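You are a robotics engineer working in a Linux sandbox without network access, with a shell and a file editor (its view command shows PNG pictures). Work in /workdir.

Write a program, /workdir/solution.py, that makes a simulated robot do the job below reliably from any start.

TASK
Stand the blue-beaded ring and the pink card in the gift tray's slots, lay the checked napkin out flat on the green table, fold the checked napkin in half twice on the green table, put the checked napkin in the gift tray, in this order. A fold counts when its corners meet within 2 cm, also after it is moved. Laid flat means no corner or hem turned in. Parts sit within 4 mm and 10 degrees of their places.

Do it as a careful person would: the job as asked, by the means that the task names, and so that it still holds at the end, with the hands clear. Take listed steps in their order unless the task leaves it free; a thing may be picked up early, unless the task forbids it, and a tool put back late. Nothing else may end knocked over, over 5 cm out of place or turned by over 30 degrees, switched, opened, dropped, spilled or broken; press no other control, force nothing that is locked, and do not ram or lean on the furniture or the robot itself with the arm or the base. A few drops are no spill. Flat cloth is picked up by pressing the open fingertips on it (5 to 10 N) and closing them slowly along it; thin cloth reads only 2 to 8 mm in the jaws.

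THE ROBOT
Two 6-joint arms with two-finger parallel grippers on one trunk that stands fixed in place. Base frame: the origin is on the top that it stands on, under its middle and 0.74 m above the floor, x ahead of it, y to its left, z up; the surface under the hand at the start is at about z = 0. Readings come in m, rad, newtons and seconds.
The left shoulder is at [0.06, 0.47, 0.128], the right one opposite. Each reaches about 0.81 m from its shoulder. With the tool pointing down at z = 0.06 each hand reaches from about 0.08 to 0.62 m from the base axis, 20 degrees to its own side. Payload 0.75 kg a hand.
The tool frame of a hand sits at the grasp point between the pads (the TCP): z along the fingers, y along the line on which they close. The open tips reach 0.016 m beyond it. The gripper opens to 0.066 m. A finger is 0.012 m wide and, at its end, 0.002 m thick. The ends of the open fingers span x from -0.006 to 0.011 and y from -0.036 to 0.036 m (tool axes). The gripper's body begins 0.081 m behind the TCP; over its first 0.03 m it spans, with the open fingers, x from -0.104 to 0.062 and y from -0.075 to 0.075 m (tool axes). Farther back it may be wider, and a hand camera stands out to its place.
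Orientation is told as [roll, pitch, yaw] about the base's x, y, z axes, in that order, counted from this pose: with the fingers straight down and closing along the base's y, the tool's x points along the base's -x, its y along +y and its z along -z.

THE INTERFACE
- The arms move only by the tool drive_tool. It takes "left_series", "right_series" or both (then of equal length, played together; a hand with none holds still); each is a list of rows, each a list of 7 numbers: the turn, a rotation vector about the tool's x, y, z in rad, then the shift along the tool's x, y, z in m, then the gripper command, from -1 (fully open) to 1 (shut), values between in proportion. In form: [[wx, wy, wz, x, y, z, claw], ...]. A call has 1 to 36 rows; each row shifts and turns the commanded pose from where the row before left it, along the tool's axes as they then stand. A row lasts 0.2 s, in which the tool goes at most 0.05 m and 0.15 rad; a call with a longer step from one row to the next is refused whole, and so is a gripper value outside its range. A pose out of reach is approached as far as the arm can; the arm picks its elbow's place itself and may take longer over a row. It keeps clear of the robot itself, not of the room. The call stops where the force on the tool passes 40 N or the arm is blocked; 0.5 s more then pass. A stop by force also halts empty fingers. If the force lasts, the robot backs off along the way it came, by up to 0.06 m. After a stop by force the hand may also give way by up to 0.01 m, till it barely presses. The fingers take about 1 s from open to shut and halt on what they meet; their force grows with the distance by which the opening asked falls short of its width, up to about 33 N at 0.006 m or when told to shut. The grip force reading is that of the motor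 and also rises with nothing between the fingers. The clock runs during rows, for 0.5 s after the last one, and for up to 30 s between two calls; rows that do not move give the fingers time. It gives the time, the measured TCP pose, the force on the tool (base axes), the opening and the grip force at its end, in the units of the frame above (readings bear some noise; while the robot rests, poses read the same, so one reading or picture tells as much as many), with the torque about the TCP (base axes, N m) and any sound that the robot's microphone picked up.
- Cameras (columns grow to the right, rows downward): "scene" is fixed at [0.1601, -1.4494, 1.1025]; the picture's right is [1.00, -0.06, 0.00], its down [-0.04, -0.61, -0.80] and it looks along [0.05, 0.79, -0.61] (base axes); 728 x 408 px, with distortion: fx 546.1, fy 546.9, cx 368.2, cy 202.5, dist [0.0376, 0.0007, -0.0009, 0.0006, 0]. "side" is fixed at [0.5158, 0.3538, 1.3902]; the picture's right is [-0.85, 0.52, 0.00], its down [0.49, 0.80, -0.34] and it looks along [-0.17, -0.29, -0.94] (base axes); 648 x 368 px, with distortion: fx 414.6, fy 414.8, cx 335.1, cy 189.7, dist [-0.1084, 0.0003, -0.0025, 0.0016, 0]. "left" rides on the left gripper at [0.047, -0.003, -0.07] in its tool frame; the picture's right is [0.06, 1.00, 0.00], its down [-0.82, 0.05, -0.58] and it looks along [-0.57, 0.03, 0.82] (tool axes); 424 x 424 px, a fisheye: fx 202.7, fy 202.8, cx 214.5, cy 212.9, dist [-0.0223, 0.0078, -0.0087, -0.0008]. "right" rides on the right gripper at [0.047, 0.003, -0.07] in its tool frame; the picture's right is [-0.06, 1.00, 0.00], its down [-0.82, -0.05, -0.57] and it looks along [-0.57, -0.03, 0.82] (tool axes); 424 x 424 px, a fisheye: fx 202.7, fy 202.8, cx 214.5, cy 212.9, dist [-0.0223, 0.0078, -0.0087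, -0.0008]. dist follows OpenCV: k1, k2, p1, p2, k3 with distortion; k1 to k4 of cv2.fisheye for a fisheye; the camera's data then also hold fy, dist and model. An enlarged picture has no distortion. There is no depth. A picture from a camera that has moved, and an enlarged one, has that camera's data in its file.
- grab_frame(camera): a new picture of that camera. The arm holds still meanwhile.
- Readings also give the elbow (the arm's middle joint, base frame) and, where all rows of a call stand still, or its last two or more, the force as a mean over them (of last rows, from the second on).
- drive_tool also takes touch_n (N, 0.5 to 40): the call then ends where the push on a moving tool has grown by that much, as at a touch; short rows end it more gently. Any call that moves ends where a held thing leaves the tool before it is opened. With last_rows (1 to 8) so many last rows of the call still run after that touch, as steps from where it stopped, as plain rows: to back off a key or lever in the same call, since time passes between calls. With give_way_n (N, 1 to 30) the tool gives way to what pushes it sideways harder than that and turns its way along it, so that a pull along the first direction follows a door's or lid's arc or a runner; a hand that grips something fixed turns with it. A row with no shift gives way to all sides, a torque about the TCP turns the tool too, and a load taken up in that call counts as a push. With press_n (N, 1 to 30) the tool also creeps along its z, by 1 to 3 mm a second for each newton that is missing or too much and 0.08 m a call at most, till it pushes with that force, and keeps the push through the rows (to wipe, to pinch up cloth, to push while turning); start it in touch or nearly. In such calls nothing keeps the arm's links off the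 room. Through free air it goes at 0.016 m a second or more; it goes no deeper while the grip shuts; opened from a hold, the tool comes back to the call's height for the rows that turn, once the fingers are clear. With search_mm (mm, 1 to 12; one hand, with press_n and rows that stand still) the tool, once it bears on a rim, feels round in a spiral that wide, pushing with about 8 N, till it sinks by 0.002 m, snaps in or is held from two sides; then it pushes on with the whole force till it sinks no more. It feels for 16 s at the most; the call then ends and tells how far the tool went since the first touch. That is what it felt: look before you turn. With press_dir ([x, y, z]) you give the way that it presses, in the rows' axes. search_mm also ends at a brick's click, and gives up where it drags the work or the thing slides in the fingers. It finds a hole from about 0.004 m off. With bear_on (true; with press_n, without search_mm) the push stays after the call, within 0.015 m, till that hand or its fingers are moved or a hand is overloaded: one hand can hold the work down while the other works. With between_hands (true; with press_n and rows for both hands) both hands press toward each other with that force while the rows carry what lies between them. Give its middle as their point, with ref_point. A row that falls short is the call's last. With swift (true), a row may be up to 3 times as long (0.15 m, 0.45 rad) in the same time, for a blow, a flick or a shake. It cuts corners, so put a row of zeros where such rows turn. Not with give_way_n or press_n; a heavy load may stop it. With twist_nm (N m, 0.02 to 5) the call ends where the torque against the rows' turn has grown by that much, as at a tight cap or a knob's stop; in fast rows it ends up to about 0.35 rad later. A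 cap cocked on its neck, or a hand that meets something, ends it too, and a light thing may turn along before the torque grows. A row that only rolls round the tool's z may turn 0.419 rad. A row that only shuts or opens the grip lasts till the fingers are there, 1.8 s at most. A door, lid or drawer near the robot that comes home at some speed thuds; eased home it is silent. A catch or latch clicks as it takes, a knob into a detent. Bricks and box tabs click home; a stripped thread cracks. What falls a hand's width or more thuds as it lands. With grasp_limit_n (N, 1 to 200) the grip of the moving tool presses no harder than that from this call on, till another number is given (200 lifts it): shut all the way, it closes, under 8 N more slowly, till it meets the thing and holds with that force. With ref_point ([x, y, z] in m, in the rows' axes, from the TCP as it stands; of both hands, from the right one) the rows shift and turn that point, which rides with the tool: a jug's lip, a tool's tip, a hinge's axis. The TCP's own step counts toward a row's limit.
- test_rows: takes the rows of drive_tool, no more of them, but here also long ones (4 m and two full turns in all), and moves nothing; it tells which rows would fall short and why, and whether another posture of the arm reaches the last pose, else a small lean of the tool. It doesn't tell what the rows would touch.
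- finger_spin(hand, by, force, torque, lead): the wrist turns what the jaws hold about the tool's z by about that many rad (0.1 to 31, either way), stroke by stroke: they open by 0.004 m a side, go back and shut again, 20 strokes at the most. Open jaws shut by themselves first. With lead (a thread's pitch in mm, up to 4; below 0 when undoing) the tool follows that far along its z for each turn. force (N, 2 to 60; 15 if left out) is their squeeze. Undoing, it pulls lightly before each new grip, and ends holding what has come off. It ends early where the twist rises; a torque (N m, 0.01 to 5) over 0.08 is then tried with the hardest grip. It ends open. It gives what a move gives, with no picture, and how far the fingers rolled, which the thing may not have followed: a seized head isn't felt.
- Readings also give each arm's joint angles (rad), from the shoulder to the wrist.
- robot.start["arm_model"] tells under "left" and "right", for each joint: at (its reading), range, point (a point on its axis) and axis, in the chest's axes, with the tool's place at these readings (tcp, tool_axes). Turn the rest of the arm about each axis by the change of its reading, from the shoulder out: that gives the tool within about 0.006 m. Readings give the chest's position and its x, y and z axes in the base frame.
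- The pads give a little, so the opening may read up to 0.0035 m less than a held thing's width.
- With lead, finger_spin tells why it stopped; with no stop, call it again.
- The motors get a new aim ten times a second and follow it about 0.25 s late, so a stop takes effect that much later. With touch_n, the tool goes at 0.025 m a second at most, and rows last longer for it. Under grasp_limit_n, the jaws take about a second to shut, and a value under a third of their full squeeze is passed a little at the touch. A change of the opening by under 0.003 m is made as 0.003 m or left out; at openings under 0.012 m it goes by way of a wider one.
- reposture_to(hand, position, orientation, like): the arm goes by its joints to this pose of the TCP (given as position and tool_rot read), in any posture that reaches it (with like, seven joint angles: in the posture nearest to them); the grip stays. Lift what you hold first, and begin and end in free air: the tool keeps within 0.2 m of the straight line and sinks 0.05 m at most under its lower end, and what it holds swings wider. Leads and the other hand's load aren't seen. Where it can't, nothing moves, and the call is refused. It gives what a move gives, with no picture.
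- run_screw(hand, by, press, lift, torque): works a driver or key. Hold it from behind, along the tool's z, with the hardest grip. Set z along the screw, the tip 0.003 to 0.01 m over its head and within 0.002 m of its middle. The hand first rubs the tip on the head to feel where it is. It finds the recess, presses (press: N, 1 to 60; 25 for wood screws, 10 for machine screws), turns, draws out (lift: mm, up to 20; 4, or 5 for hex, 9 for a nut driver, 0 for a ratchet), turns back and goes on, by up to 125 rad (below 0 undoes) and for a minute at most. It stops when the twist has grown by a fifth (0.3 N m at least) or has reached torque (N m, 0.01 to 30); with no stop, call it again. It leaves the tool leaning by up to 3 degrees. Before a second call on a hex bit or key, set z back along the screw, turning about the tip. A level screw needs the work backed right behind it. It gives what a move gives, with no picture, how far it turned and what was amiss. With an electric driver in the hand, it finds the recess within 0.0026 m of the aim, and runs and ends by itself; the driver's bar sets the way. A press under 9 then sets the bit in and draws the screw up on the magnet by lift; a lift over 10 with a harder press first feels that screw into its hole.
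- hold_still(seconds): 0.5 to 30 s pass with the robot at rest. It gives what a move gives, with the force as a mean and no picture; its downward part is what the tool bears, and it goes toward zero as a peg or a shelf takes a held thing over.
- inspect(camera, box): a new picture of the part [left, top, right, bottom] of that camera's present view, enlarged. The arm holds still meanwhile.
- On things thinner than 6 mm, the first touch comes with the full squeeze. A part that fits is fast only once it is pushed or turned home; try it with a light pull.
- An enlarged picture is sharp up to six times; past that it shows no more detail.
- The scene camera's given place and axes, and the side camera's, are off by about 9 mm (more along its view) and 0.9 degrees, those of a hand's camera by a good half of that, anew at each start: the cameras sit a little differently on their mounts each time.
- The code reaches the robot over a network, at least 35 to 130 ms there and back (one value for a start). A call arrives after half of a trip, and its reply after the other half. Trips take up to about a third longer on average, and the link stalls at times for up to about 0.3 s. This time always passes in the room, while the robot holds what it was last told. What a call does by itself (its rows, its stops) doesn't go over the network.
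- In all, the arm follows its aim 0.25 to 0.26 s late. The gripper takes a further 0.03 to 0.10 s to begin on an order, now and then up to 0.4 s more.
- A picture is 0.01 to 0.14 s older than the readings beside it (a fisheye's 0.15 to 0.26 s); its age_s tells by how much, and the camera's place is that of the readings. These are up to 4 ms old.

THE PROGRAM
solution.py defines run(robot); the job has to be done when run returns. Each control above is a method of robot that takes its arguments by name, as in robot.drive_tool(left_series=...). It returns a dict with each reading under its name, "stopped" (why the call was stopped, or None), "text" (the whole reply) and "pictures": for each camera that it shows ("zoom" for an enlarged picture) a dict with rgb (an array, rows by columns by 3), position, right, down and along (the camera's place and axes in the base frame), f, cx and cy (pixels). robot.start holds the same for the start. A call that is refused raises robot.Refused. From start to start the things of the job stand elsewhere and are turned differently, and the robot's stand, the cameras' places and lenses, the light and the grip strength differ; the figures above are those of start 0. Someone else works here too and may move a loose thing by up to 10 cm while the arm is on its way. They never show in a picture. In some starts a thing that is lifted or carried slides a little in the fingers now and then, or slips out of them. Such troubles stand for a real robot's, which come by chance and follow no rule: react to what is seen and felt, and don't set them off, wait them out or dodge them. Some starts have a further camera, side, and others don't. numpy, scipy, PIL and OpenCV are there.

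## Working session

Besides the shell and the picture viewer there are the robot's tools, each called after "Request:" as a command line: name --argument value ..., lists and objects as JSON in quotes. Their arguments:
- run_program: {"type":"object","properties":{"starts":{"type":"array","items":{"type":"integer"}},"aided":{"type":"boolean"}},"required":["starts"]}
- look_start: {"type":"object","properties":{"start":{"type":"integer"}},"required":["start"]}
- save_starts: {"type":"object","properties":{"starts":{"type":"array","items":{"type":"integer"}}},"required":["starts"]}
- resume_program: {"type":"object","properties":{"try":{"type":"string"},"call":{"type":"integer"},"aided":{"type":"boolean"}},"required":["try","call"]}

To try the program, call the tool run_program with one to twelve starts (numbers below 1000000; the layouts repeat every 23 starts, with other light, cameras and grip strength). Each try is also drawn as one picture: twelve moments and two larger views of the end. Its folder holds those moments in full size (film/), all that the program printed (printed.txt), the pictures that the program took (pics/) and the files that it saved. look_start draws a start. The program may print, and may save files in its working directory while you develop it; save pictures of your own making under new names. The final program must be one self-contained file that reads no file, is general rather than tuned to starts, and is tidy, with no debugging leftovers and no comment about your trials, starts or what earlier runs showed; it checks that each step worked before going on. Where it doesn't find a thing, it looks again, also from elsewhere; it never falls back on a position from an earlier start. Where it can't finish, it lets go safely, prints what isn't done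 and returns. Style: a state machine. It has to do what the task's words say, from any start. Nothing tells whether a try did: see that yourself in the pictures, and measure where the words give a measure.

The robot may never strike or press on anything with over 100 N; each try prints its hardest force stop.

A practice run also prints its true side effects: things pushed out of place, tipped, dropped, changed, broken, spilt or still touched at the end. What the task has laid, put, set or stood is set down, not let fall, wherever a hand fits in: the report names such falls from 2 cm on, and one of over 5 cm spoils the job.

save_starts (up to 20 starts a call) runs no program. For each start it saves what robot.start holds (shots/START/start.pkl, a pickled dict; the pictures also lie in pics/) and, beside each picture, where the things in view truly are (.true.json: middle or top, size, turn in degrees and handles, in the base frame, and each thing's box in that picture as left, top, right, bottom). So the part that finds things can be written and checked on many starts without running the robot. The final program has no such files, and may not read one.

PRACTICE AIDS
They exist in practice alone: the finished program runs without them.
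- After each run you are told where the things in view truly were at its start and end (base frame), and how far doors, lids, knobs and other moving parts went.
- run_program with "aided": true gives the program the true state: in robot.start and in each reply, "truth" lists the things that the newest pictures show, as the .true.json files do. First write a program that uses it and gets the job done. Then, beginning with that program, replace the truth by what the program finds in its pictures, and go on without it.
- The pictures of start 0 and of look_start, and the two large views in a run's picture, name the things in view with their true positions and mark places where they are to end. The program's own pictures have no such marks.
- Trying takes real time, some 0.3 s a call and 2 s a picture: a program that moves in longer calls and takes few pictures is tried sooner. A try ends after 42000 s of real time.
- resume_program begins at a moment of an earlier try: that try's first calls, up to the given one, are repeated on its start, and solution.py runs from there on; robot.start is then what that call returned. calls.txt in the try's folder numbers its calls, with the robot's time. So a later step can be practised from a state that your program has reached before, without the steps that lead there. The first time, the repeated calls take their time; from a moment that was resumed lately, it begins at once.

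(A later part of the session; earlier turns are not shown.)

View /workdir/pics/m.png

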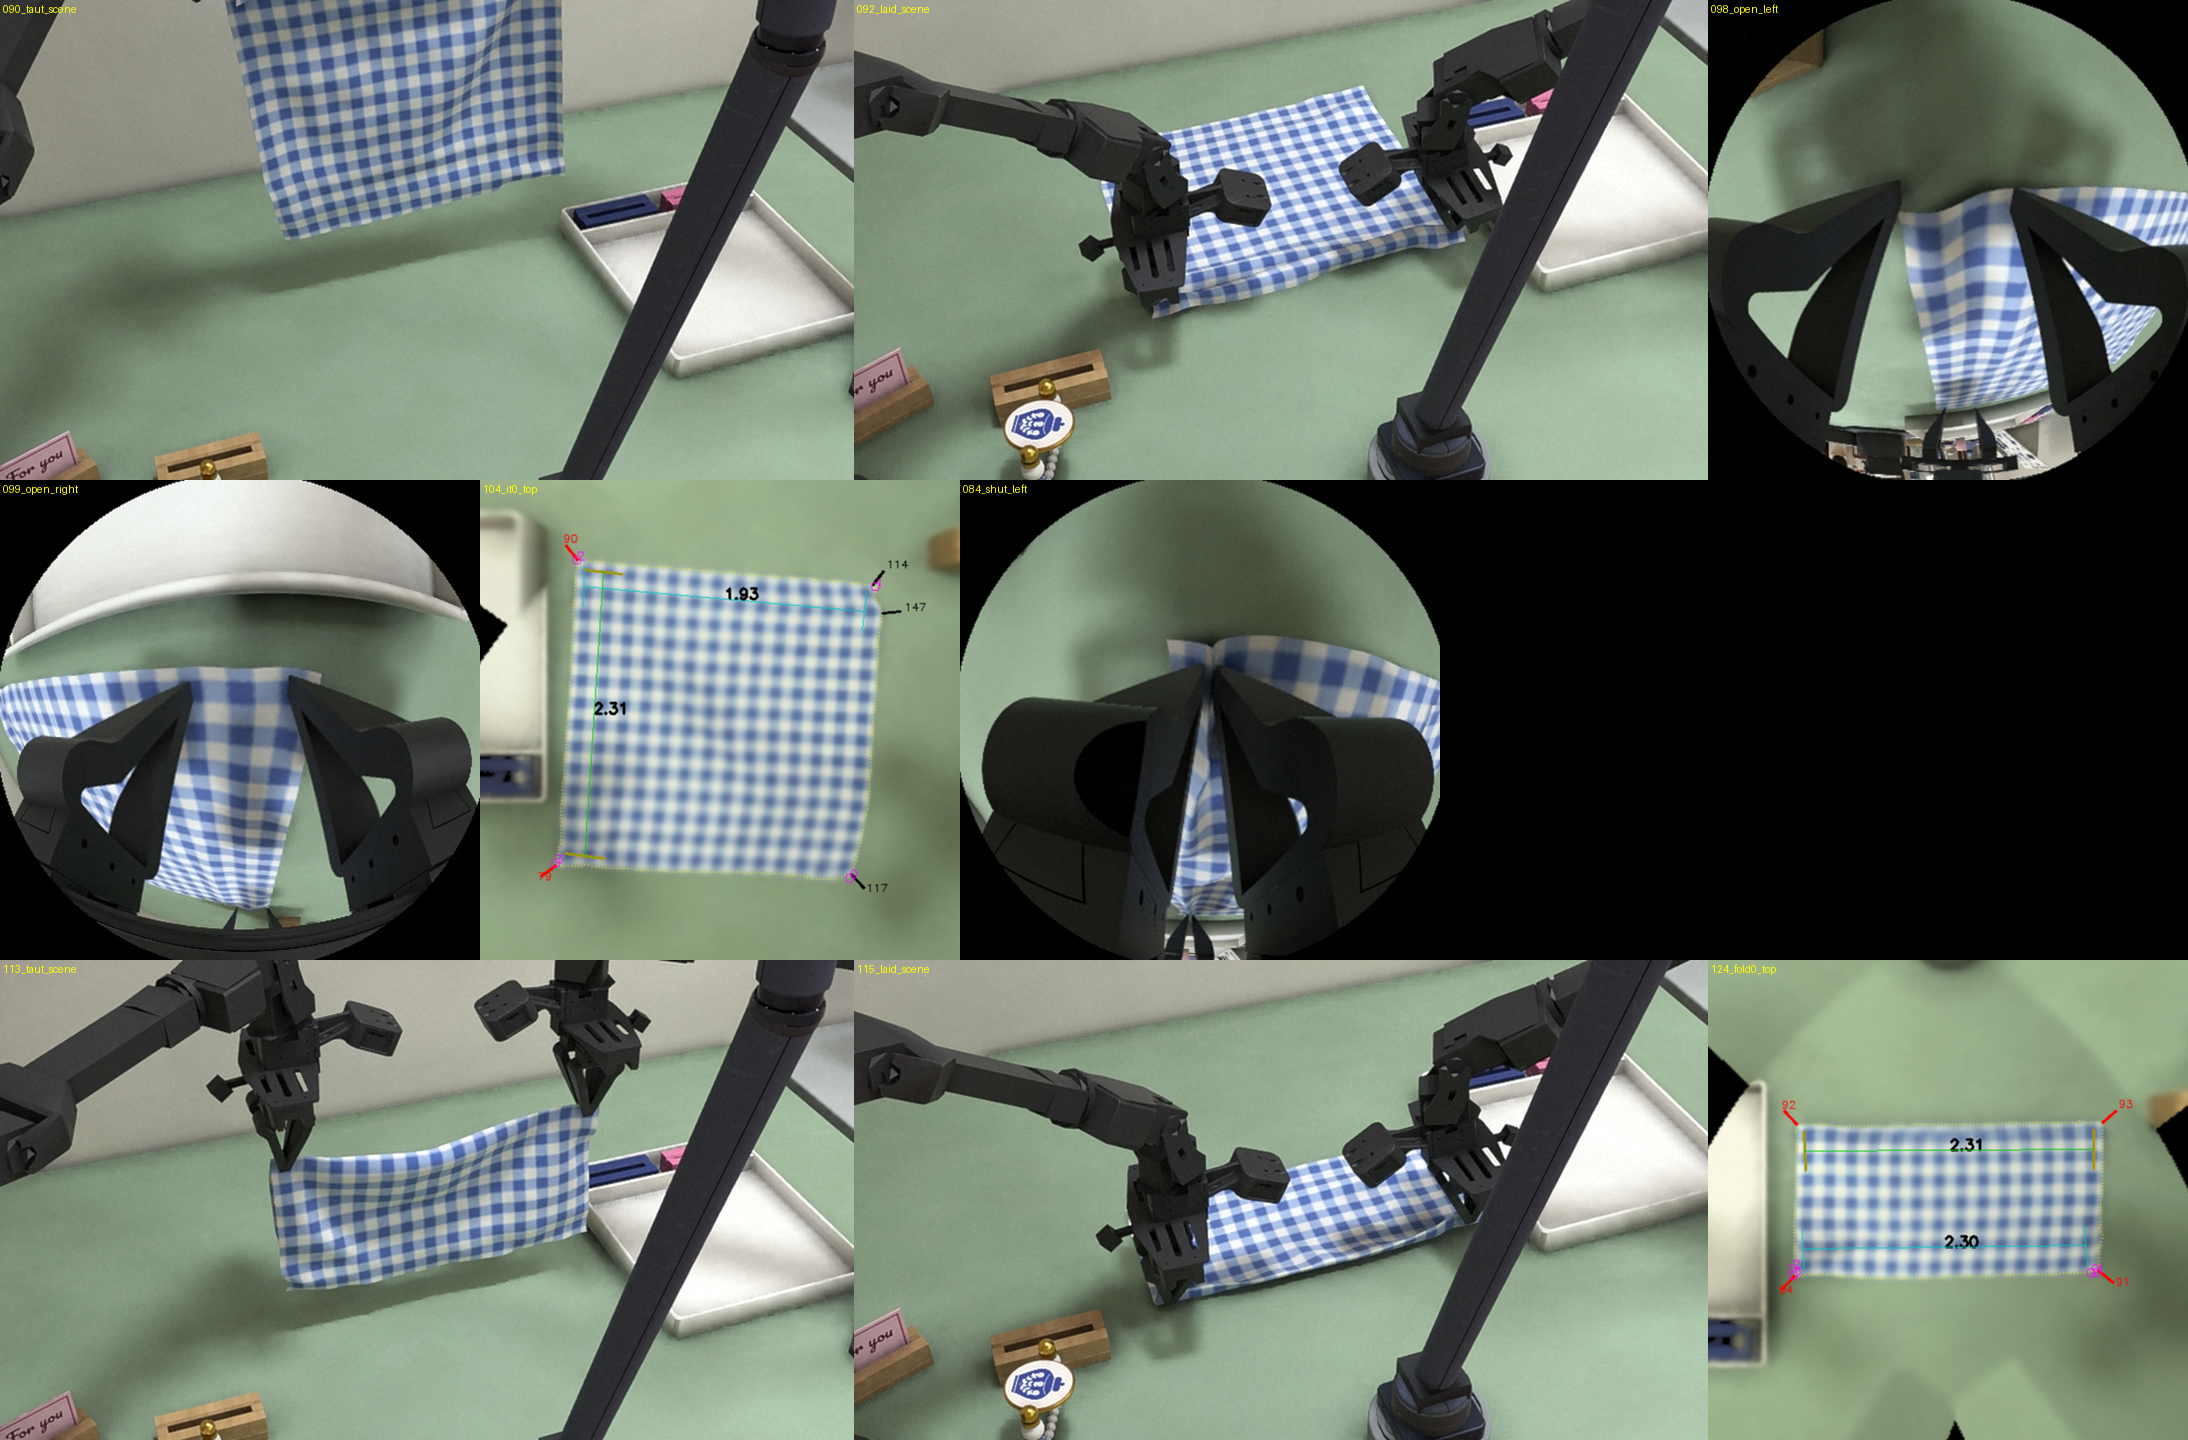

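```bash
cd /workdir; head -120 runs/031_start13/out.txt | cut -c1-200
```

```text
0 t0 == survey
  calibrated [-0.0009  0.7463  0.6318  0.0857  0.6224] [ 0.3335 -0.3307  0.003 ] 0.23550825935751618
26 t33 == ring
 28 fit l ring [-0.4  3.5  1.2] [-0.   0.   0.9] q0.78 | ring [105 123  38] y71 t0
 30 fit l ring [-0.5 -0.9 -0.4] [-0.   0.   0.2] q0.78 | ring [105 123  38] y71 t0
 31 at [-0.4 -0.1  0.4] [ 0.1  0.1 -0.3]
 32 gripped 0.0513 lean 0
 33 fit l ring [ 1.1 -1.3  0.7] [-0.7 -0.5  0.2] q0.60 | ring [105 122  38] y71 t1
 35 fit l ring [-1.4 -1.1 -0. ] [0.6 0.3 1.1] q0.56 | ring [259 -16  49] y92 t4
 37 down [260.1 -11.2   1.7] [ 0.  -0.2 91.1]
39 t71 == ring
 41 fit r ring [-4.9 -8.5  0.1] [  0.   -0.  -10.2] q0.06 | ring [269 -16  18] y92 t67
ring: the ring is not where it was
   at take:248<slot_in:433<ring:93
41 t75 == ring
 45 any ring [236.6 -15.7   6.2] [44.9 51.  80.2] 0.56 | ring [269 -16  18] y92 t67
 48 fit r fallen ring [-1.   2.  -1.2] [ 5.9 -0.9  3.3] q0.93 | fallen ring [269 -16  18] y92 t67
 50 fit r fallen ring [ 1.2 -0.5 -1.1] [-0.4 -0.3  0.2] q0.69 | fallen ring [269 -16  18] y92 t67
 52 fit r fallen ring [ 0.1 -0.2 -0.4] [ 0.1  0.1 -0.1] q0.64 | fallen ring [269 -16  18] y92 t67
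 53 at [-0.4  0.8 -0.8] [-0.  0. -0.]
 54 gripped 0.016 lean 42
 55 fit r fallen ring [1.2 0.3 1.6] [0.3 1.1 0.1] q0.80 | fallen ring [269 -13  19] y93 t67
 57 fit r fallen ring [ 2.1 -1.9 -1.6] [-0.2 -0.6  1.2] q0.68 | fallen ring [262 -10  45] y-180 t0
 59 down [257.9  -7.1   1.6] [  -0.6    0.3 -178.9]
61 t107 == ring
 63 fit r ring [-4.4  3.   2.9] [-0.  -0.  -1.1] q0.97 | ring [261  -9  38] y180 t0
 65 fit r ring [ 0.5  0.4 -1. ] [-0.  -0.  -0.1] q0.92 | ring [261  -9  38] y180 t0
 66 at [ 0.2 -0.5 -1.3] [ 0.3 -0.1  0.1]
 67 gripped 0.0513 lean 4
 68 fit r ring [-1.2  1.3  1.3] [ 0.8  0.7 -0. ] q0.76 | ring [261  -9  38] y180 t0
 70 fit r ring [-0.3 -0.5  0.2] [-0.5  0.2 -0. ] q0.79 | ring [ 453 -239   79] y90 t2
 71 fit r slot [ 1.5 -1.3  1. ] [ 0.  -0.   0.1] q0.55 | ring [ 453 -239   79] y90 t2
 75 hover [16.7  0.6 34.4] [0. 7. 0.] [5. 3. 1.] | ring [ 453 -252   74] y90 t8
 77 slid [39.4 -0.2 20.6] [0.  6.9 0. ] [10.  6. -1.] | ring [ 453 -275   60] y90 t8
 81 home [39.3 -0.3 15.8] [ 0.1 -0.2 -0.2] [-4. -3.  5.] | ring [ 453 -270   51] y90 t1
 84 fit r ring [-1.4  1.2  6.4] [-0.1  0.   0.1] q0.96 | ring [ 454 -270   51] y90 t0
84 t139 == ring
 86 fit r ring [ 0.8 -0.  -4.1] [-0.  -0.  -0.1] q1.00 | ring [ 454 -270   51] y90 t0
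 88 fit r ring [-0.7  0.5  0.1] [ 0.  -0.  -0.1] q0.94 | ring [ 454 -270   51] y90 t0
 89 at [ 0.6 -0.2 -0.5] [-0.1 -0.1  0.2]
 90 gripped 0.0513 lean 4
 91 fit r ring [-1.4 -0.5 -1.2] [-1.1  1.6  0.4] q0.83 | ring [ 454 -270   51] y90 t1
 93 fit r ring [-0.4 -3.2  1.6] [-2.7  0.  -1.1] q0.91 | ring [ 451 -239   83] y89 t3
 94 fit r slot [ 1.5 -1.9  0.6] [ 0. -0. -0.] q0.48 | ring [ 451 -239   83] y89 t3
 98 hover [17.   0.4 33.8] [ 0.1  6.9 -0.2] [ 6.  2. -1.] | ring [ 452 -254   75] y89 t5
 100 slid [38.1  0.5 21.6] [0.1 7.  0.1] [ 8.  6. -0.] | ring [ 452 -275   63] y90 t6
 104 home [39.  -0.3 16.1] [ 0.3 -0.2  0.2] [-2. -3.  2.] | ring [ 451 -271   52] y90 t1
 107 fit r ring [-0.1 -1.2  4.7] [-1.  -0.  -0.2] q1.00 | ring [ 451 -271   51] y90 t0
107 t164 == ring
 109 fit r ring [ 0.6  0.2 -2.5] [ 0.  -0.  -0.1] q1.00 | ring [ 451 -271   51] y90 t0
 111 fit r ring [ 0.5 -0.1 -0.1] [0. 0. 0.] q0.96 | ring [ 451 -271   51] y90 t0
 112 at [ 0.1 -0.8 -0.7] [ 0.2 -0.1  0.3]
 113 gripped 0.0513 lean 5
 114 fit r ring [-2.7  1.3 -0.7] [-0.5  1.4  0.3] q0.84 | ring [ 452 -271   51] y90 t1
 116 fit r ring [ 0.7 -0.9 -0.1] [-0.3  0.3 -0.1] q0.88 | ring [ 452 -240   81] y89 t2
 117 fit r slot [ 3.1 -4.2  0.9] [ 0.  -0.   0.4] q0.53 | ring [ 452 -240   81] y89 t2
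 121 hover [16.7  0.9 34.6] [ 0.2  6.8 -0.1] [ 1.  1. -0.] | ring [ 450 -255   76] y90 t5
 123 slid [39.2 -0.1 22.6] [ 0.2  7.1 -0. ] [9. 7. 0.] | ring [ 449 -278   64] y90 t6
 127 home [40.4 -0.1 16.6] [ 0.4 -0.  -0.3] [-3. -2.  1.] | ring [ 450 -274   53] y90 t1
ring: the ring did not go home in its slot
   at slot_in:440<ring:93
 132 down [257.7  -8.8  -0.3] [ -0.1   0.2 -90.1]
134 t201 == ring
  tray [ 0.3291 -0.3339 -0.0046] 0.5703125
 145 fit r ring [-0.6  0.7  3.7] [ 0.6  0.  -1.9] q0.93 | ring [253  -7  38] y88 t0
 147 fit r ring [-0.7 -0.3  2.6] [0.  0.  0.3] q1.00 | ring [253  -7  38] y88 t0
 149 fit r ring [-0.2 -0.3  0.2] [ 0.   0.  -0.4] q0.99 | ring [253  -7  38] y88 t0
 150 at [ 0.1  0.1 -1.2] [-0.1 -0.2  0.2]
 151 gripped 0.0517 lean 4
 152 fit r ring [ 0.6  0.4 -0.5] [ 0.5 -0.5  0.1] q0.87 | ring [253  -7  38] y88 t1
 154 fit r ring [ 3.1 -0.  -1.5] [ 1.2 -3.   0.3] q0.71 | ring [ 449 -303   80] y-91 t0
 155 fit r slot [-0.6 -0.8  0. ] [-0.  -0.   0.1] q0.46 | ring [ 449 -303   80] y-91 t0
 159 hover [16.   0.  32.1] [ 0.   6.8 -0.1] [ 9.  4. -2.] | ring [ 450 -254   74] y-91 t10
 161 slid [42.1  0.4 19.8] [-0.   6.8  0.1] [ 9.  3. -1.] | ring [ 450 -280   62] y-91 t10
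 165 home [42.7 -0.2 18.2] [ 0.3 -0.1 -0.3] [-2. -5. 11.] | ring [ 450 -273   56] y-91 t11
ring: the ring did not go home in its slot
   at slot_in:440<ring:93
 169 down [257.9  -7.3   5.1] [0.6 0.2 0.6]
171 t264 == ring
  tray [ 0.3286 -0.3312 -0.0039] 0.578125
 182 fit r ring [-1.5 -1.   3.8] [0.2 0.3 0.4] q0.94 | ring [248  -6  38] y0 t0
 184 fit r ring [-0.1 -0.7  3.1] [ 0.   0.  -0.1] q0.80 | ring [248  -6  38] y0 t0
 186 fit r ring [-0.4 -0.2 -0.9] [0. 0. 0.] q0.91 | ring [248  -6  38] y0 t0
 187 at [ 0.9  0.5 -0.7] [-0.3 -0.1 -0.2]
 188 gripped 0.0513 lean 4
 189 fit r ring [ 0.3 -1.2  0.6] [-1.4 -0.   0.1] q0.79 | ring [248  -5  38] y0 t1
 191 fit r ring [ 1.6 -3.9  0.8] [-2.8 -1.3 -0.1] q0.80 | ring [ 448 -302   81] y-90 t2
 192 fit r slot [ 0.4 -0.6 -0. ] [ 0.  -0.   0.6] q0.41 | ring [ 448 -302   81] y-90 t2
 195 hover [15.4  0.1 32.7] [-0.   6.8 -0.2] [ 7.  4. -1.] | ring [ 448 -252   76] y-89 t9
 197 slid [40.3  0.  19.4] [-0.2  7.1 -0.1] [ 9.  5. -1.] | ring [ 448 -277   63] y-89 t9
 201 home [39.8 -1.  13.1] [-0.3  0.  -0. ] [-2. -2.  6.] | ring [ 448 -271   52] y-89 t4
 204 fit r ring [-1.1 -5.2  5.4] [-0.8  0.4  1.1] q0.90 | ring [ 445 -271   51] y-89 t0
204 t314 == ring
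 206 fit r ring [-0.  -0.4 -2.5] [0.  0.  0.1] q0.84 | ring [ 445 -271   51] y-89 t0
 208 fit r ring [-0.1 -0.8 -1.1] [ 0.   0.  -0.1] q0.81 | ring [ 445 -271   51] y-89 t0
 209 at [ 1.4  0.1 -1.8] [-0.1  0.1 -0.2]
 210 gripped 0.0513 lean 5
 211 fit r ring [1.2 0.8 0.2] [ 1.8 -0.8  0.1] q0.70 | ring [ 445 -271   51] y-89 t2
 213 fit r ring [ 1.2  1.  -0.2] [ 0.9 -0.5  0.1] q0.74 | ring [ 450 -301   80] y-91 t1
 214 fit r slot [-0.7 -0.   0. ] [ 0.  -0.   0.4] q0.06 | ring [ 450 -302   80] y-91 t1
ring: the ring's slot is not where it was
   at measure_slot:423<slot_in:438<ring:93
 217 down [258.9 -10.7   2.6] [ 0.  -0.1  0.2]
219 t336 == ring
  tray [ 0.3259 -0.333   0.0098] 0.53125
 230 fit r ring [-1.3  0.8  3.8] [0.3 0.6 0.4] q0.83 | ring [258  -8  38] y0 t0
 232 fit r ring [ 0.4 -1.2  2.9] [ 0.   0.  -0.7] q0.89 | ring [258  -8  38] y0 t0
 234 fit r ring [ 0.  -0.1 -0.3] [0.  0.  0.3] q0.89 | ring [258  -8  38] y0 t0
 235 at [ 1.1  0.1 -0.5] [-0.2 -0.1 -0.2]
 236 gripped 0.0505 lean 4
 237 fit r ring [ 3.6  1.3 -1.6] [ 1.7 -2.7  0.5] q0.80 | ring [257  -8  38] y0 t0
 239 fit r ring [-1.8 -2.4  0.6] [-1.1  0.5 -0.5] q0.71 | ring [ 446 -300   79] y-90 t1
 240 fit r slot [-1.4 -1.3  0. ] [0.  0.  0.3] q0.45 | ring [ 446 -300   79] y-90 t1
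 244 hover [16.1 -0.3 31.7] [-0.2  6.7  0.1] [ 9.  4. -1.] | ring [ 445 -251   72] y-89 t7
 246 slid [40.5 -0.3 20.6] [-0.1  6.9 -0.1] [10.  5. -2.] | ring [ 446 -276   61] y-89 t7
 251 home [40.4 -0.3 14.7] [ 0.2 -0.  -0.2] [-2. -2.  8.] | ring [ 445 -271   51] y-89 t0
 254 fit r ring [1.8 0.7 6.5] [-0.6  0.2 -0.1] q0.86 | ring [ 446 -271   51] y-89 t0
254 t386 == ring
 256 fit r ring [-0.6 -0.1 -3.8] [0. 0. 0.] q0.85 | ring [ 446 -271   51] y-89 t0
 258 fit r ring [-0.4 -0.3 -0.7] [ 0.   0.  -0.2] q0.84 | ring [ 446 -271   51] y-89 t0
```

```bash
cd /workdir; cat src/f_things.py
```

```text
from e_body import *

# ---------------------------------------------------------------------------- finding the rigid things

RING = Box(np.zeros(3), 0.0, (0.088, 0.058), 0.076)
BLOCK = Box(np.zeros(3), 0.0, (0.099, 0.037), 0.030)        # the wooden one that belongs to the ring
STAND = Box(np.zeros(3), 0.0, (0.099, 0.031), 0.026)
MEDALLION = np.array([0.0251, 0.0269, 0.0641])              # half axes and height of its white face
KNOB = np.array([0.035, 0.0, 0.0694])                        # middle of a gold ball, beside the medallion
KNOB_RADIUS = 0.0066
CARD_SIZE = (0.078, 0.060)
CARD_FOOT, CARD_TOP = 0.008, 0.068                          # heights of its edges in the stand
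STANDING = (0.01, 0.01, 0.002, 1e-4, 1e-4, 0.1)             # spread of shift and turn: of a thing on the table,
LOOSE = (0.005, 0.005, 0.005, 0.05, 0.08, 0.1)              # and of one that may be tilted
CELL = 0.002                                                # of maps that show the table from above


def in_sight(picture, points):
    """Which points lie in a picture and are hidden neither by its hand's fingers nor by its body."""
    hand, camera = picture.arm.pose_at(picture.q), picture.view_from_tool().p
    rays = unit((points - hand.p) @ hand.R - camera)
    free = picture.shows(picture.view().project(points)) & (rays[..., 2] > 0.35)
    for mirror in (np.array([1, 1, 1]), np.array([1, -1, 1])):
        front, outer, back, inner = ((np.array(p) + Y * picture.width / 2) * mirror - camera for p in (
            [0.005, 0.001, 0.001], [0.018, 0.02, -0.041], [-0.005, 0.0, 0.0], [-0.02, 0.003, -0.046]))
        sides = unit([np.cross(outer, front), np.cross(front, back), np.cross(back, inner)]) * mirror[1]
        free &= (rays @ sides.T).max(-1) > 0.025
    return free


def sight_weight(picture, points):
    """How well a picture shows each point of a level grid."""
    view = picture.view()
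    free = in_sight(picture, points) & (sample(picture.light, view.project(points)) > 0.25)
    distance = norm(points - view.p)
    return np.minimum(ndimage.distance_transform_edt(free) / 10, 1) ** 2 * (view.p[2] / distance) ** 4 / distance ** 2


def grid(centre, size, level):
    cells = np.moveaxis(np.indices((*(np.array(size) / CELL).astype(int), 1)), 0, -1)[:, :, 0]
    return at_height(np.asarray(centre[:2]) - np.asarray(size) / 2, level) + CELL * cells


def is_wood(picture):
    return (picture.red > 0.22) & (picture.red < 0.5) & (picture.blue < 0.0) & (picture.blue > -0.42)


def is_card(picture):
    return (picture.red > 0.26) & (picture.blue > 0.03) & (picture.light > 0.2)


def is_gold(picture):
    return (picture.red > 0.2) & (picture.blue < -0.5) & (picture.light > 0.2)


def is_blue(picture):
    return (picture.red < 0.1) & (picture.blue > 0.45) & (picture.light > 0.3)


def is_white(picture):
    return (np.abs(picture.red - 0.2) < 0.12) & (np.abs(picture.blue - 0.19) < 0.14) & (picture.light > 0.3)


def is_glaze(picture):
    return (picture.red < 0.2) & (picture.blue > 0.4) & (picture.light > 0.06)


# The ring's beads: x, y, z and radius, and the colour of each.
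BEADS = np.array([[sign * x, 0, z, radius] for sign in (1, -1) for x, z, radius in (
    (0.035, 0.0694, 0.0066), (0.035, 0.0507, 0.0092), (0.035, 0.0342, 0.0083), (0.035, 0.0154, 0.0041),
    (0.0345, 0.008, 0.0041), (0.028, 0.004, 0.0041), (0.02, 0.004, 0.0041), (0.012, 0.004, 0.0041),
    (0.004, 0.004, 0.0041))])
BEAD_COLOURS = ([is_gold, is_white, is_glaze] + [is_white] * 6) * 2
RIM = np.array([[0.0265 * np.cos(a), 0.0283 * np.sin(a), 0.0625] for a in np.arange(16) * np.pi / 8])


def fallen_ring_near(pictures, near):
    """The frame of the ring that lies near a point, and the share of its colours that are seen in place."""
    rng = np.random.default_rng(0)
    points = np.r_[BEADS[:, :3], RIM[::2]] - 0.045 * Z
    colours = BEAD_COLOURS + [is_gold] * 8
    weights = np.r_[BEADS[:, 3] ** 2, [1.5e-5] * 8]
    turns = Rotation.from_euler("yxz", rng.uniform([-0.3, 0.6, 0], [0.3, 1.8, 2 * np.pi], (20000, 3)))
    places = at_height(near, 0.03) + rng.uniform(-1, 1, (20000, 3)) * [0.04, 0.04, 0.015]
    for spread in (0.008, 0.006, 0.004, 0.003, 0.002, 0.001):
        there = places[:, None] + points @ turns.as_matrix().transpose(0, 2, 1)
        score = 0
        for picture in pictures:
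            view = picture.view()
            pixels = view.project(there)
            blur = 0.7 * view.focal[0] * max(spread, 0.002) / norm(near - view.p)
            for test in (is_gold, is_white, is_glaze):
                these = [colour is test for colour in colours]
                image = cv2.GaussianBlur(test(picture).astype(np.float32), (0, 0), blur)
                score = score + sample(image, pixels[:, these]) @ weights[these] / weights.sum() / len(pictures)
        order = np.argsort(-score)
        R = turns[order[0]].as_matrix()
        best = Pose(places[order[0]] - 0.045 * R[:, 2], R), score[order[0]]
        kept = np.repeat(order[:50], 60)
        places = places[kept] + rng.normal(0, 0.6 * spread, (3000, 3))
        turns = Rotation.from_rotvec(rng.normal(0, 18 * spread, (3000, 3))) * turns[kept]
    return best


def spot_fallen_ring(pictures, room):
    """The fallen ring's frame, from where the newest pictures show gold; or None."""
    places = []
    for picture in pictures[-2:]:
        for blob in blobs(ndimage.binary_dilation(is_gold(picture), iterations=6), 200):
            place = picture.view().on_level(pixels_of(blob).mean(0), 0.04)
            if room.on_table(place) > 0.02 and all(norm(place - other) > 0.03 for other in places):
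                places.append(place)
    for place in places[:4]:
        showing = sorted((picture for picture in pictures if in_sight(picture, place)),
                         key=lambda picture: norm(picture.view().p - place))[:3]
        if len(showing) > 1:
            frame, score = fallen_ring_near(showing, place)
            LOG('any ring', frame, score)
            if score > 0.35:
                return frame
    return None


def bead_edges(picture, camera):
    """Like ring_edges, the beads' silhouettes where no other part of the ring is before or behind them."""
    parts = np.r_[BEADS, np.c_[RIM * [0.72, 0.72, 1], [0.009] * 16], [[x, 0, 0.061, 0.008] for x in (0.035, -0.035)]]
    pale = ndimage.gaussian_filter(picture.red + 0.5 * picture.blue, 1.0)
    tints = {is_white: pale / 0.17, is_glaze: picture.blue / 0.45, is_gold: picture.blue / -0.8}
    edges = []
    for k, (bead, colour) in enumerate(zip(BEADS, BEAD_COLOURS)):
        across = unit(np.cross(bead[:3] - camera, X))
        ball = round_outline(bead[:3], bead[3] * unit(np.cross(across, bead[:3] - camera)), bead[3] * across, 16)
        others = np.delete(parts, k, 0)
        apart = norm(np.cross(unit(ball.points - camera)[:, None], others[:, :3] - camera)) - others[:, 3]
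        tint = np.clip(tints[colour], 0, 1)
        edges.append((Outline(*(part[apart.min(1) > 0.001] for part in ball)), -0.5 * tint, tint > 0.5, tint < 0.5))
    return edges


class Search:
    """Looks for shapes of known colours in a square of the table, as several pictures show it from above."""

    YAWS = np.arange(0, np.pi, np.pi / 36)

    def __init__(self, pictures, room, centre, side):
        self.pictures, self.points = pictures, grid(centre, (side, side), 0.0)
        self.free = room.on_table(self.points) > 0.015

    def share(self, test, level):
        """For each cell at a level, the share of the views in which it passes a colour test."""
        points = self.points + level * Z
        weights = [sight_weight(picture, points) for picture in self.pictures]
        passed = [sample(test(picture) * 1.0, picture.view().project(points)) for picture in self.pictures]
        return (np.sum(np.multiply(weights, passed), 0) / (np.sum(weights, 0) + 0.1)).astype(np.float32)

    def mean(self, share, size, offset=0.0):
        """For each yaw and cell, the mean of a share in a rectangle so far along the yaw."""
        local = grid((0, 0), (61.01 * CELL,) * 2, 0.0) + [CELL / 2, CELL / 2, 0]
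        kernels = [(np.abs((local @ rot(yaw * Z))[..., :2] - [offset, 0]) <= np.array(size) / 2).all(-1) for yaw in self.YAWS]
        return np.array([cv2.filter2D(share, -1, kernel / kernel.sum()) for kernel in kernels])

    def best(self, score, shape, least):
        k, i, j = np.unravel_index(np.argmax(score * self.free), score.shape)
        return shape._replace(centre=self.points[i, j], yaw=self.YAWS[k]) if score[k, i, j] > least else None

    def ring(self):
        gold, blue = self.share(is_gold, KNOB[2]), self.share(is_blue, MEDALLION[2])
        knobs = np.minimum(*(self.mean(gold, (0.009, 0.009), sign * KNOB[0]) for sign in (1, -1)))
        return self.best(np.minimum(knobs, 1.5 * self.mean(blue, (0.026, 0.04))), RING, 0.35)

    def wooden(self, shape, test=is_wood):
        wood = self.share(test, shape.top - 0.004)
        return 2 * self.mean(wood, shape.size) - 1.2 * self.mean(wood, np.add(shape.size, 0.016))

    def stand(self):
        """The stand with the card in it."""
        card = self.mean(self.share(is_card, CARD_TOP - 0.015), (0.07, 0.004))
        wood = self.wooden(STAND, lambda picture: is_wood(picture) | is_card(picture))
        return self.best(np.minimum(wood, 3 * card) + 0.3 * card, STAND, 0.7)

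    def empty(self, shape, others):
        """A wooden block that is none of the others."""
        score = self.wooden(shape)
        for other in others:
            score[:, box_distance(other, self.points) < 0.018] = 0
        return self.best(score, shape, 0.5)


def frame_of(box):
    return Pose(box.centre, rot(box.yaw * Z))


def placed(outline, frame):
    return Outline(frame.p + outline.points @ frame.R.T, outline.along @ frame.R.T, outline.outward @ frame.R.T)


def round_outline(centre, first, second, count, arc=2 * np.pi):
    """An arc of an ellipse with these half axes, with its middle at the first."""
    angle = (np.arange(count)[:, None] + 0.5) / count * arc - arc / 2
    outward = np.cos(angle) * first + np.sin(angle) * second
    return Outline(centre + outward, unit(np.cos(angle) * second - np.sin(angle) * first), unit(outward))


def ring_edges(picture, camera):
    """Outlines in the ring's own frame, each with an image that rises across it and tests of both sides."""
    gold = is_gold(picture)
    face = round_outline(MEDALLION[2] * Z, MEDALLION[0] * X, MEDALLION[1] * Y, 60)
    edges = [(face, np.clip(-picture.blue, -0.15, 0.3), (np.abs(picture.blue - 0.1) < 0.2) & (picture.red > 0.08), None)]
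    for knob in (KNOB, KNOB * [-1, 1, 1]):
        across = unit(np.cross(knob - camera, Z))
        ball = round_outline(knob, KNOB_RADIUS * unit(np.cross(across, knob - camera)), KNOB_RADIUS * across, 20, np.pi)
        edges.append((ball, np.maximum(picture.blue, -0.8), gold, ~gold))
    return edges


def box_edges(box, image, inside, outside, feet):
    """Like ring_edges, the silhouette of a box; without feet, only its upper edges."""
    def edges(picture, camera):
        corners, outlines = rectangle((0, 0), 0.0, box.size, box.top), []
        for k in range(4):
            outward = heading((k - 1) * np.pi / 2)
            drop = box.top * Z * ((camera - corners[k]) @ outward > 0.002)
            if feet or not drop.any():
                line = straight_outline(corners[k] - drop, corners[(k + 1) % 4] - drop, outward, 24 - 6 * (k % 2), 0.04)
                outlines.append(Outline(*(part[np.abs(line.points[:, 1]) > 0.006] for part in line)))
        return [(joined(outlines), image(picture), inside(picture), outside(picture))]
    return edges


def wood_edges(box):
    return box_edges(box, lambda picture: -picture.red, is_wood, lambda picture: picture.red < 0.1, True)


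def card_edges(picture, camera):
    """Like ring_edges, the card's sides and top; its frame lies in the middle of its lower edge."""
    half, top = CARD_SIZE[0] / 2 * X, CARD_SIZE[1] * Z
    outline = joined([straight_outline(top - half, top + half, Z, 24, 0.04)]
                     + [straight_outline(top + side * half, 0.4 * top + side * half, side * X, 10) for side in (1, -1)])
    card = is_card(picture) & ~is_pink(picture)
    return [(outline, -cv2.GaussianBlur(card.astype(np.float32), (0, 0), 1.5), card, ~card)]


def unhidden(picture, points, balls):
    """Which points a picture shows past the hand and past some balls, told in the hand's frame."""
    hand, camera = picture.arm.pose_at(picture.q), picture.view_from_tool().p
    rays = unit((points - hand.p) @ hand.R - camera)
    return in_sight(picture, points) & (norm(np.cross(rays[:, None], balls[:, :3] - camera)) > balls[:, 3]).all(1)


def refine(picture, frame, edges_of, spread=STANDING, balls=Arm.NO_BALLS):
    """Fit a thing's frame to its edges in a picture, given the spread of its shift and turn.

    Returns the frame and the share of the edges in sight that agree with it."""
    view, spread = picture.view(), np.array(spread)
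    pixel = norm(frame.p - view.p) / view.focal[0]

    def moved(x):
        return compose(frame, Pose(x[:3], rot(x[3:])))

    def misses(x):
        p, R = moved(x)
        return edge_misses(view, p + points @ R.T, edges) * pixel

    x = np.zeros(6)
    for reach in (0.009, 0.006, 0.003, 0.0015):
        parts, count = [], 0
        for outline, image, inside, outside in edges_of(picture, compose(inverse(moved(x)), Pose(view.p, view.R)).p):
            found = find_edges(view, placed(outline, moved(x)), image, round(reach / pixel))
            clear = unhidden(picture, placed(outline, moved(x)).points, balls)
            count += clear.sum()
            clear &= (found.step > 0.08) & picture.shows(found.pixels)
            for test, sign in ((inside, -1), (outside, 1)):
                if test is not None:
                    clear &= sample(test * 1.0, found.pixels + sign * 5 * found.normals) > 0.5
            parts.append([part[clear] for part in (outline.points, *found)])
        points, *edges = map(np.concatenate, zip(*parts))
        edges = Edges(*edges)
        x = least_squares(lambda x: np.r_[tempered(misses(x), reach / 5) / 0.0004, x / spread], x, x_scale=spread).x
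    refine.last = edges, misses(x)  # dev
    return moved(x), (np.abs(misses(x)) < 0.0007).sum() / max(count, 15)


# In the tray's frame: its parts, and its slotted blocks, each with its x toward the other.
TRAY_PARTS = {"bed": Box(-0.025 * X, 0.0, (0.24, 0.24), 0.005),
              "slots": Box(0.1225 * X, 0.0, (0.055, 0.25), 0.031),
              "near rim": Box(-0.1475 * X, 0.0, (0.005, 0.25), 0.031),
              "left rim": Box(0.1225 * Y, 0.0, (0.3, 0.005), 0.031),
              "right rim": Box(-0.1225 * Y, 0.0, (0.3, 0.005), 0.031)}
SLOTTED = {"ring": Box(0.1223 * X + 0.06 * Y, -np.pi / 2, (0.099, 0.037), 0.0305),
           "card": Box(0.1223 * X - 0.06 * Y, np.pi / 2, (0.099, 0.031), 0.0305)}


def slot_edges(name):
    def tint(picture):
        red, green, blue = np.moveaxis(picture.rgb, -1, 0)
        return 3 * (blue - red) if name == "ring" else red - 1.2 * green

    return box_edges(SLOTTED[name], lambda picture: -tint(picture), is_navy if name == "ring" else is_pink,
                     lambda picture: picture.light > 0, False)


def in_tray(tray, box):
    """A box that is told in the tray's frame, in the base frame."""
    return box._replace(centre=at_height(tray, 0) + rot(tray[2] * Z) @ box.centre, yaw=box.yaw + tray[2])
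```

```bash
cd /workdir; cat /tmp/t_b.py | head -30; cat /tmp/t16.py; ls runs/*/v/*_fit.pkl | cut -d/ -f2 | sort | uniq -c
```

```text
import sys; sys.path[:0]=['/workdir','/workdir/dev','/workdir/src']
from job import *
def loadfit(f):
    b,name,an,data,q,w,f0,f1,T=pickle.load(open(f,'rb')); a=getattr(b,an); a.q=q; a.gap=w
    return b,name,Picture(a,data,b.greens[a]),f0,f1,T
if __name__=='__main__':
    rows=[]
    for n in (48,53,55):
        b,name,p,f0,f1,T=loadfit(f'/workdir/runs/030_start18/v/{n:03d}_fit.pkl')
        g=lambda v,lo,hi: np.repeat(np.clip((v-lo)/(hi-lo)*255,0,255).astype(np.uint8)[...,None],3,-1)
        rows.append(np.hstack([cv2.resize(x,(380,380)) for x in (p.data['rgb'],g(p.red,-0.1,0.4),g(p.blue,-0.5,0.5),g(p.light,0,1.5))]))
    cv2.imwrite('/workdir/pics/m.png',np.vstack(rows)[...,::-1])
import sys,os; sys.path[:0]=['/workdir','/workdir/dev','/workdir/src']
from fake import *
from job import *
def setup(k):
    robot=Fake(k); d=Dev(robot); job=Job(d); b=robot.body=job.body; room=b.room
    for a in b.arms: b.synchronise(a)
    survey(b,0)
    T=d.truth; t=T['green table_top']['top']; room.table=np.array([0,0.745,t[1]+0.62,0.08,0.62-t[1]]); job.note_tray(np.r_[T['gift tray']['centre'][:2],0])
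    for n in('ring','full stand','block'):
        t=T[NAMES[n]]; note_place(room,n,Pose(at_height(t['centre'],0),rot(np.radians(t['yaw'])*Z)))
    c=np.array(T['checked napkin']['corners']); (x,y),size,ang=cv2.minAreaRect(c[:,:2].astype(np.float32)); room.boxes['napkin']=Box(np.array([x,y,0]),np.radians(ang),size,0.08)
    sys.stdout=sys.__stdout__
    return job,b,room
if __name__=='__main__':
  for k,name in((16,'card'),(18,'ring')):
    job,b,room=setup(k); L=b.left
    for n in('ring','stand','block','napkin'): print(n,room.boxes[n].centre.round(3),np.degrees(room.boxes[n].yaw).round(),np.round(room.boxes[n].size,3),norm((room.boxes[n].centre-L.shoulder)[:2]).round(3))
    if k==16: room.boxes.pop('ring')
    item=ITEMS[name]; frame=room.frames[item.place]; skip=[item.place,'napkin','bed']
    for label,grasps in (('own',item.grasps),('posts',grasps_of_posts() if k==18 else []),('wide',grasps_across(0.05,[0.018,0.012,0.006],0.02,0.001,offsets=(0.0,0.025,-0.025,0.033,-0.033)) if k==16 else grasps_across(0.0625,[0.026,0.012,0.004],OPEN,0.058,askews=(0,.25,-.25,.45,-.45,.6,-.6)))):
        res=[]
        for g in grasps:
            pose=compose(frame,g.pose); L.width=g.opening; r=[]
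            for by in(0,clear_of(name,frame,pose)+0.025):
                q=L.solve(backed(pose,by)); r.append(-1 if q is None else room.clearance(L.balls(q),skip=skip))
            res.append((min(r),r,g,pose))
        res.sort(key=lambda x:-x[0])
        for m,r,g,pose in res[:4]: print(k,label,np.round(r,4),round(g.awkward,2),g.pose.p.round(3),'lean',np.degrees(np.arccos(-pose.R[2,2])).round())
        res.sort(key=lambda x:-x[1][0])
        for m,r,g,pose in res[:2]: print(k,label,' best at grasp',np.round(r,4),round(g.awkward,2),g.pose.p.round(3),'lean',np.degrees(np.arccos(-pose.R[2,2])).round())
      2 030_start13
     14 030_start16
     26 030_start18
     12 030_start6
     74 031_start13
     25 031_start16
     37 031_start18
     25 031_start6
```

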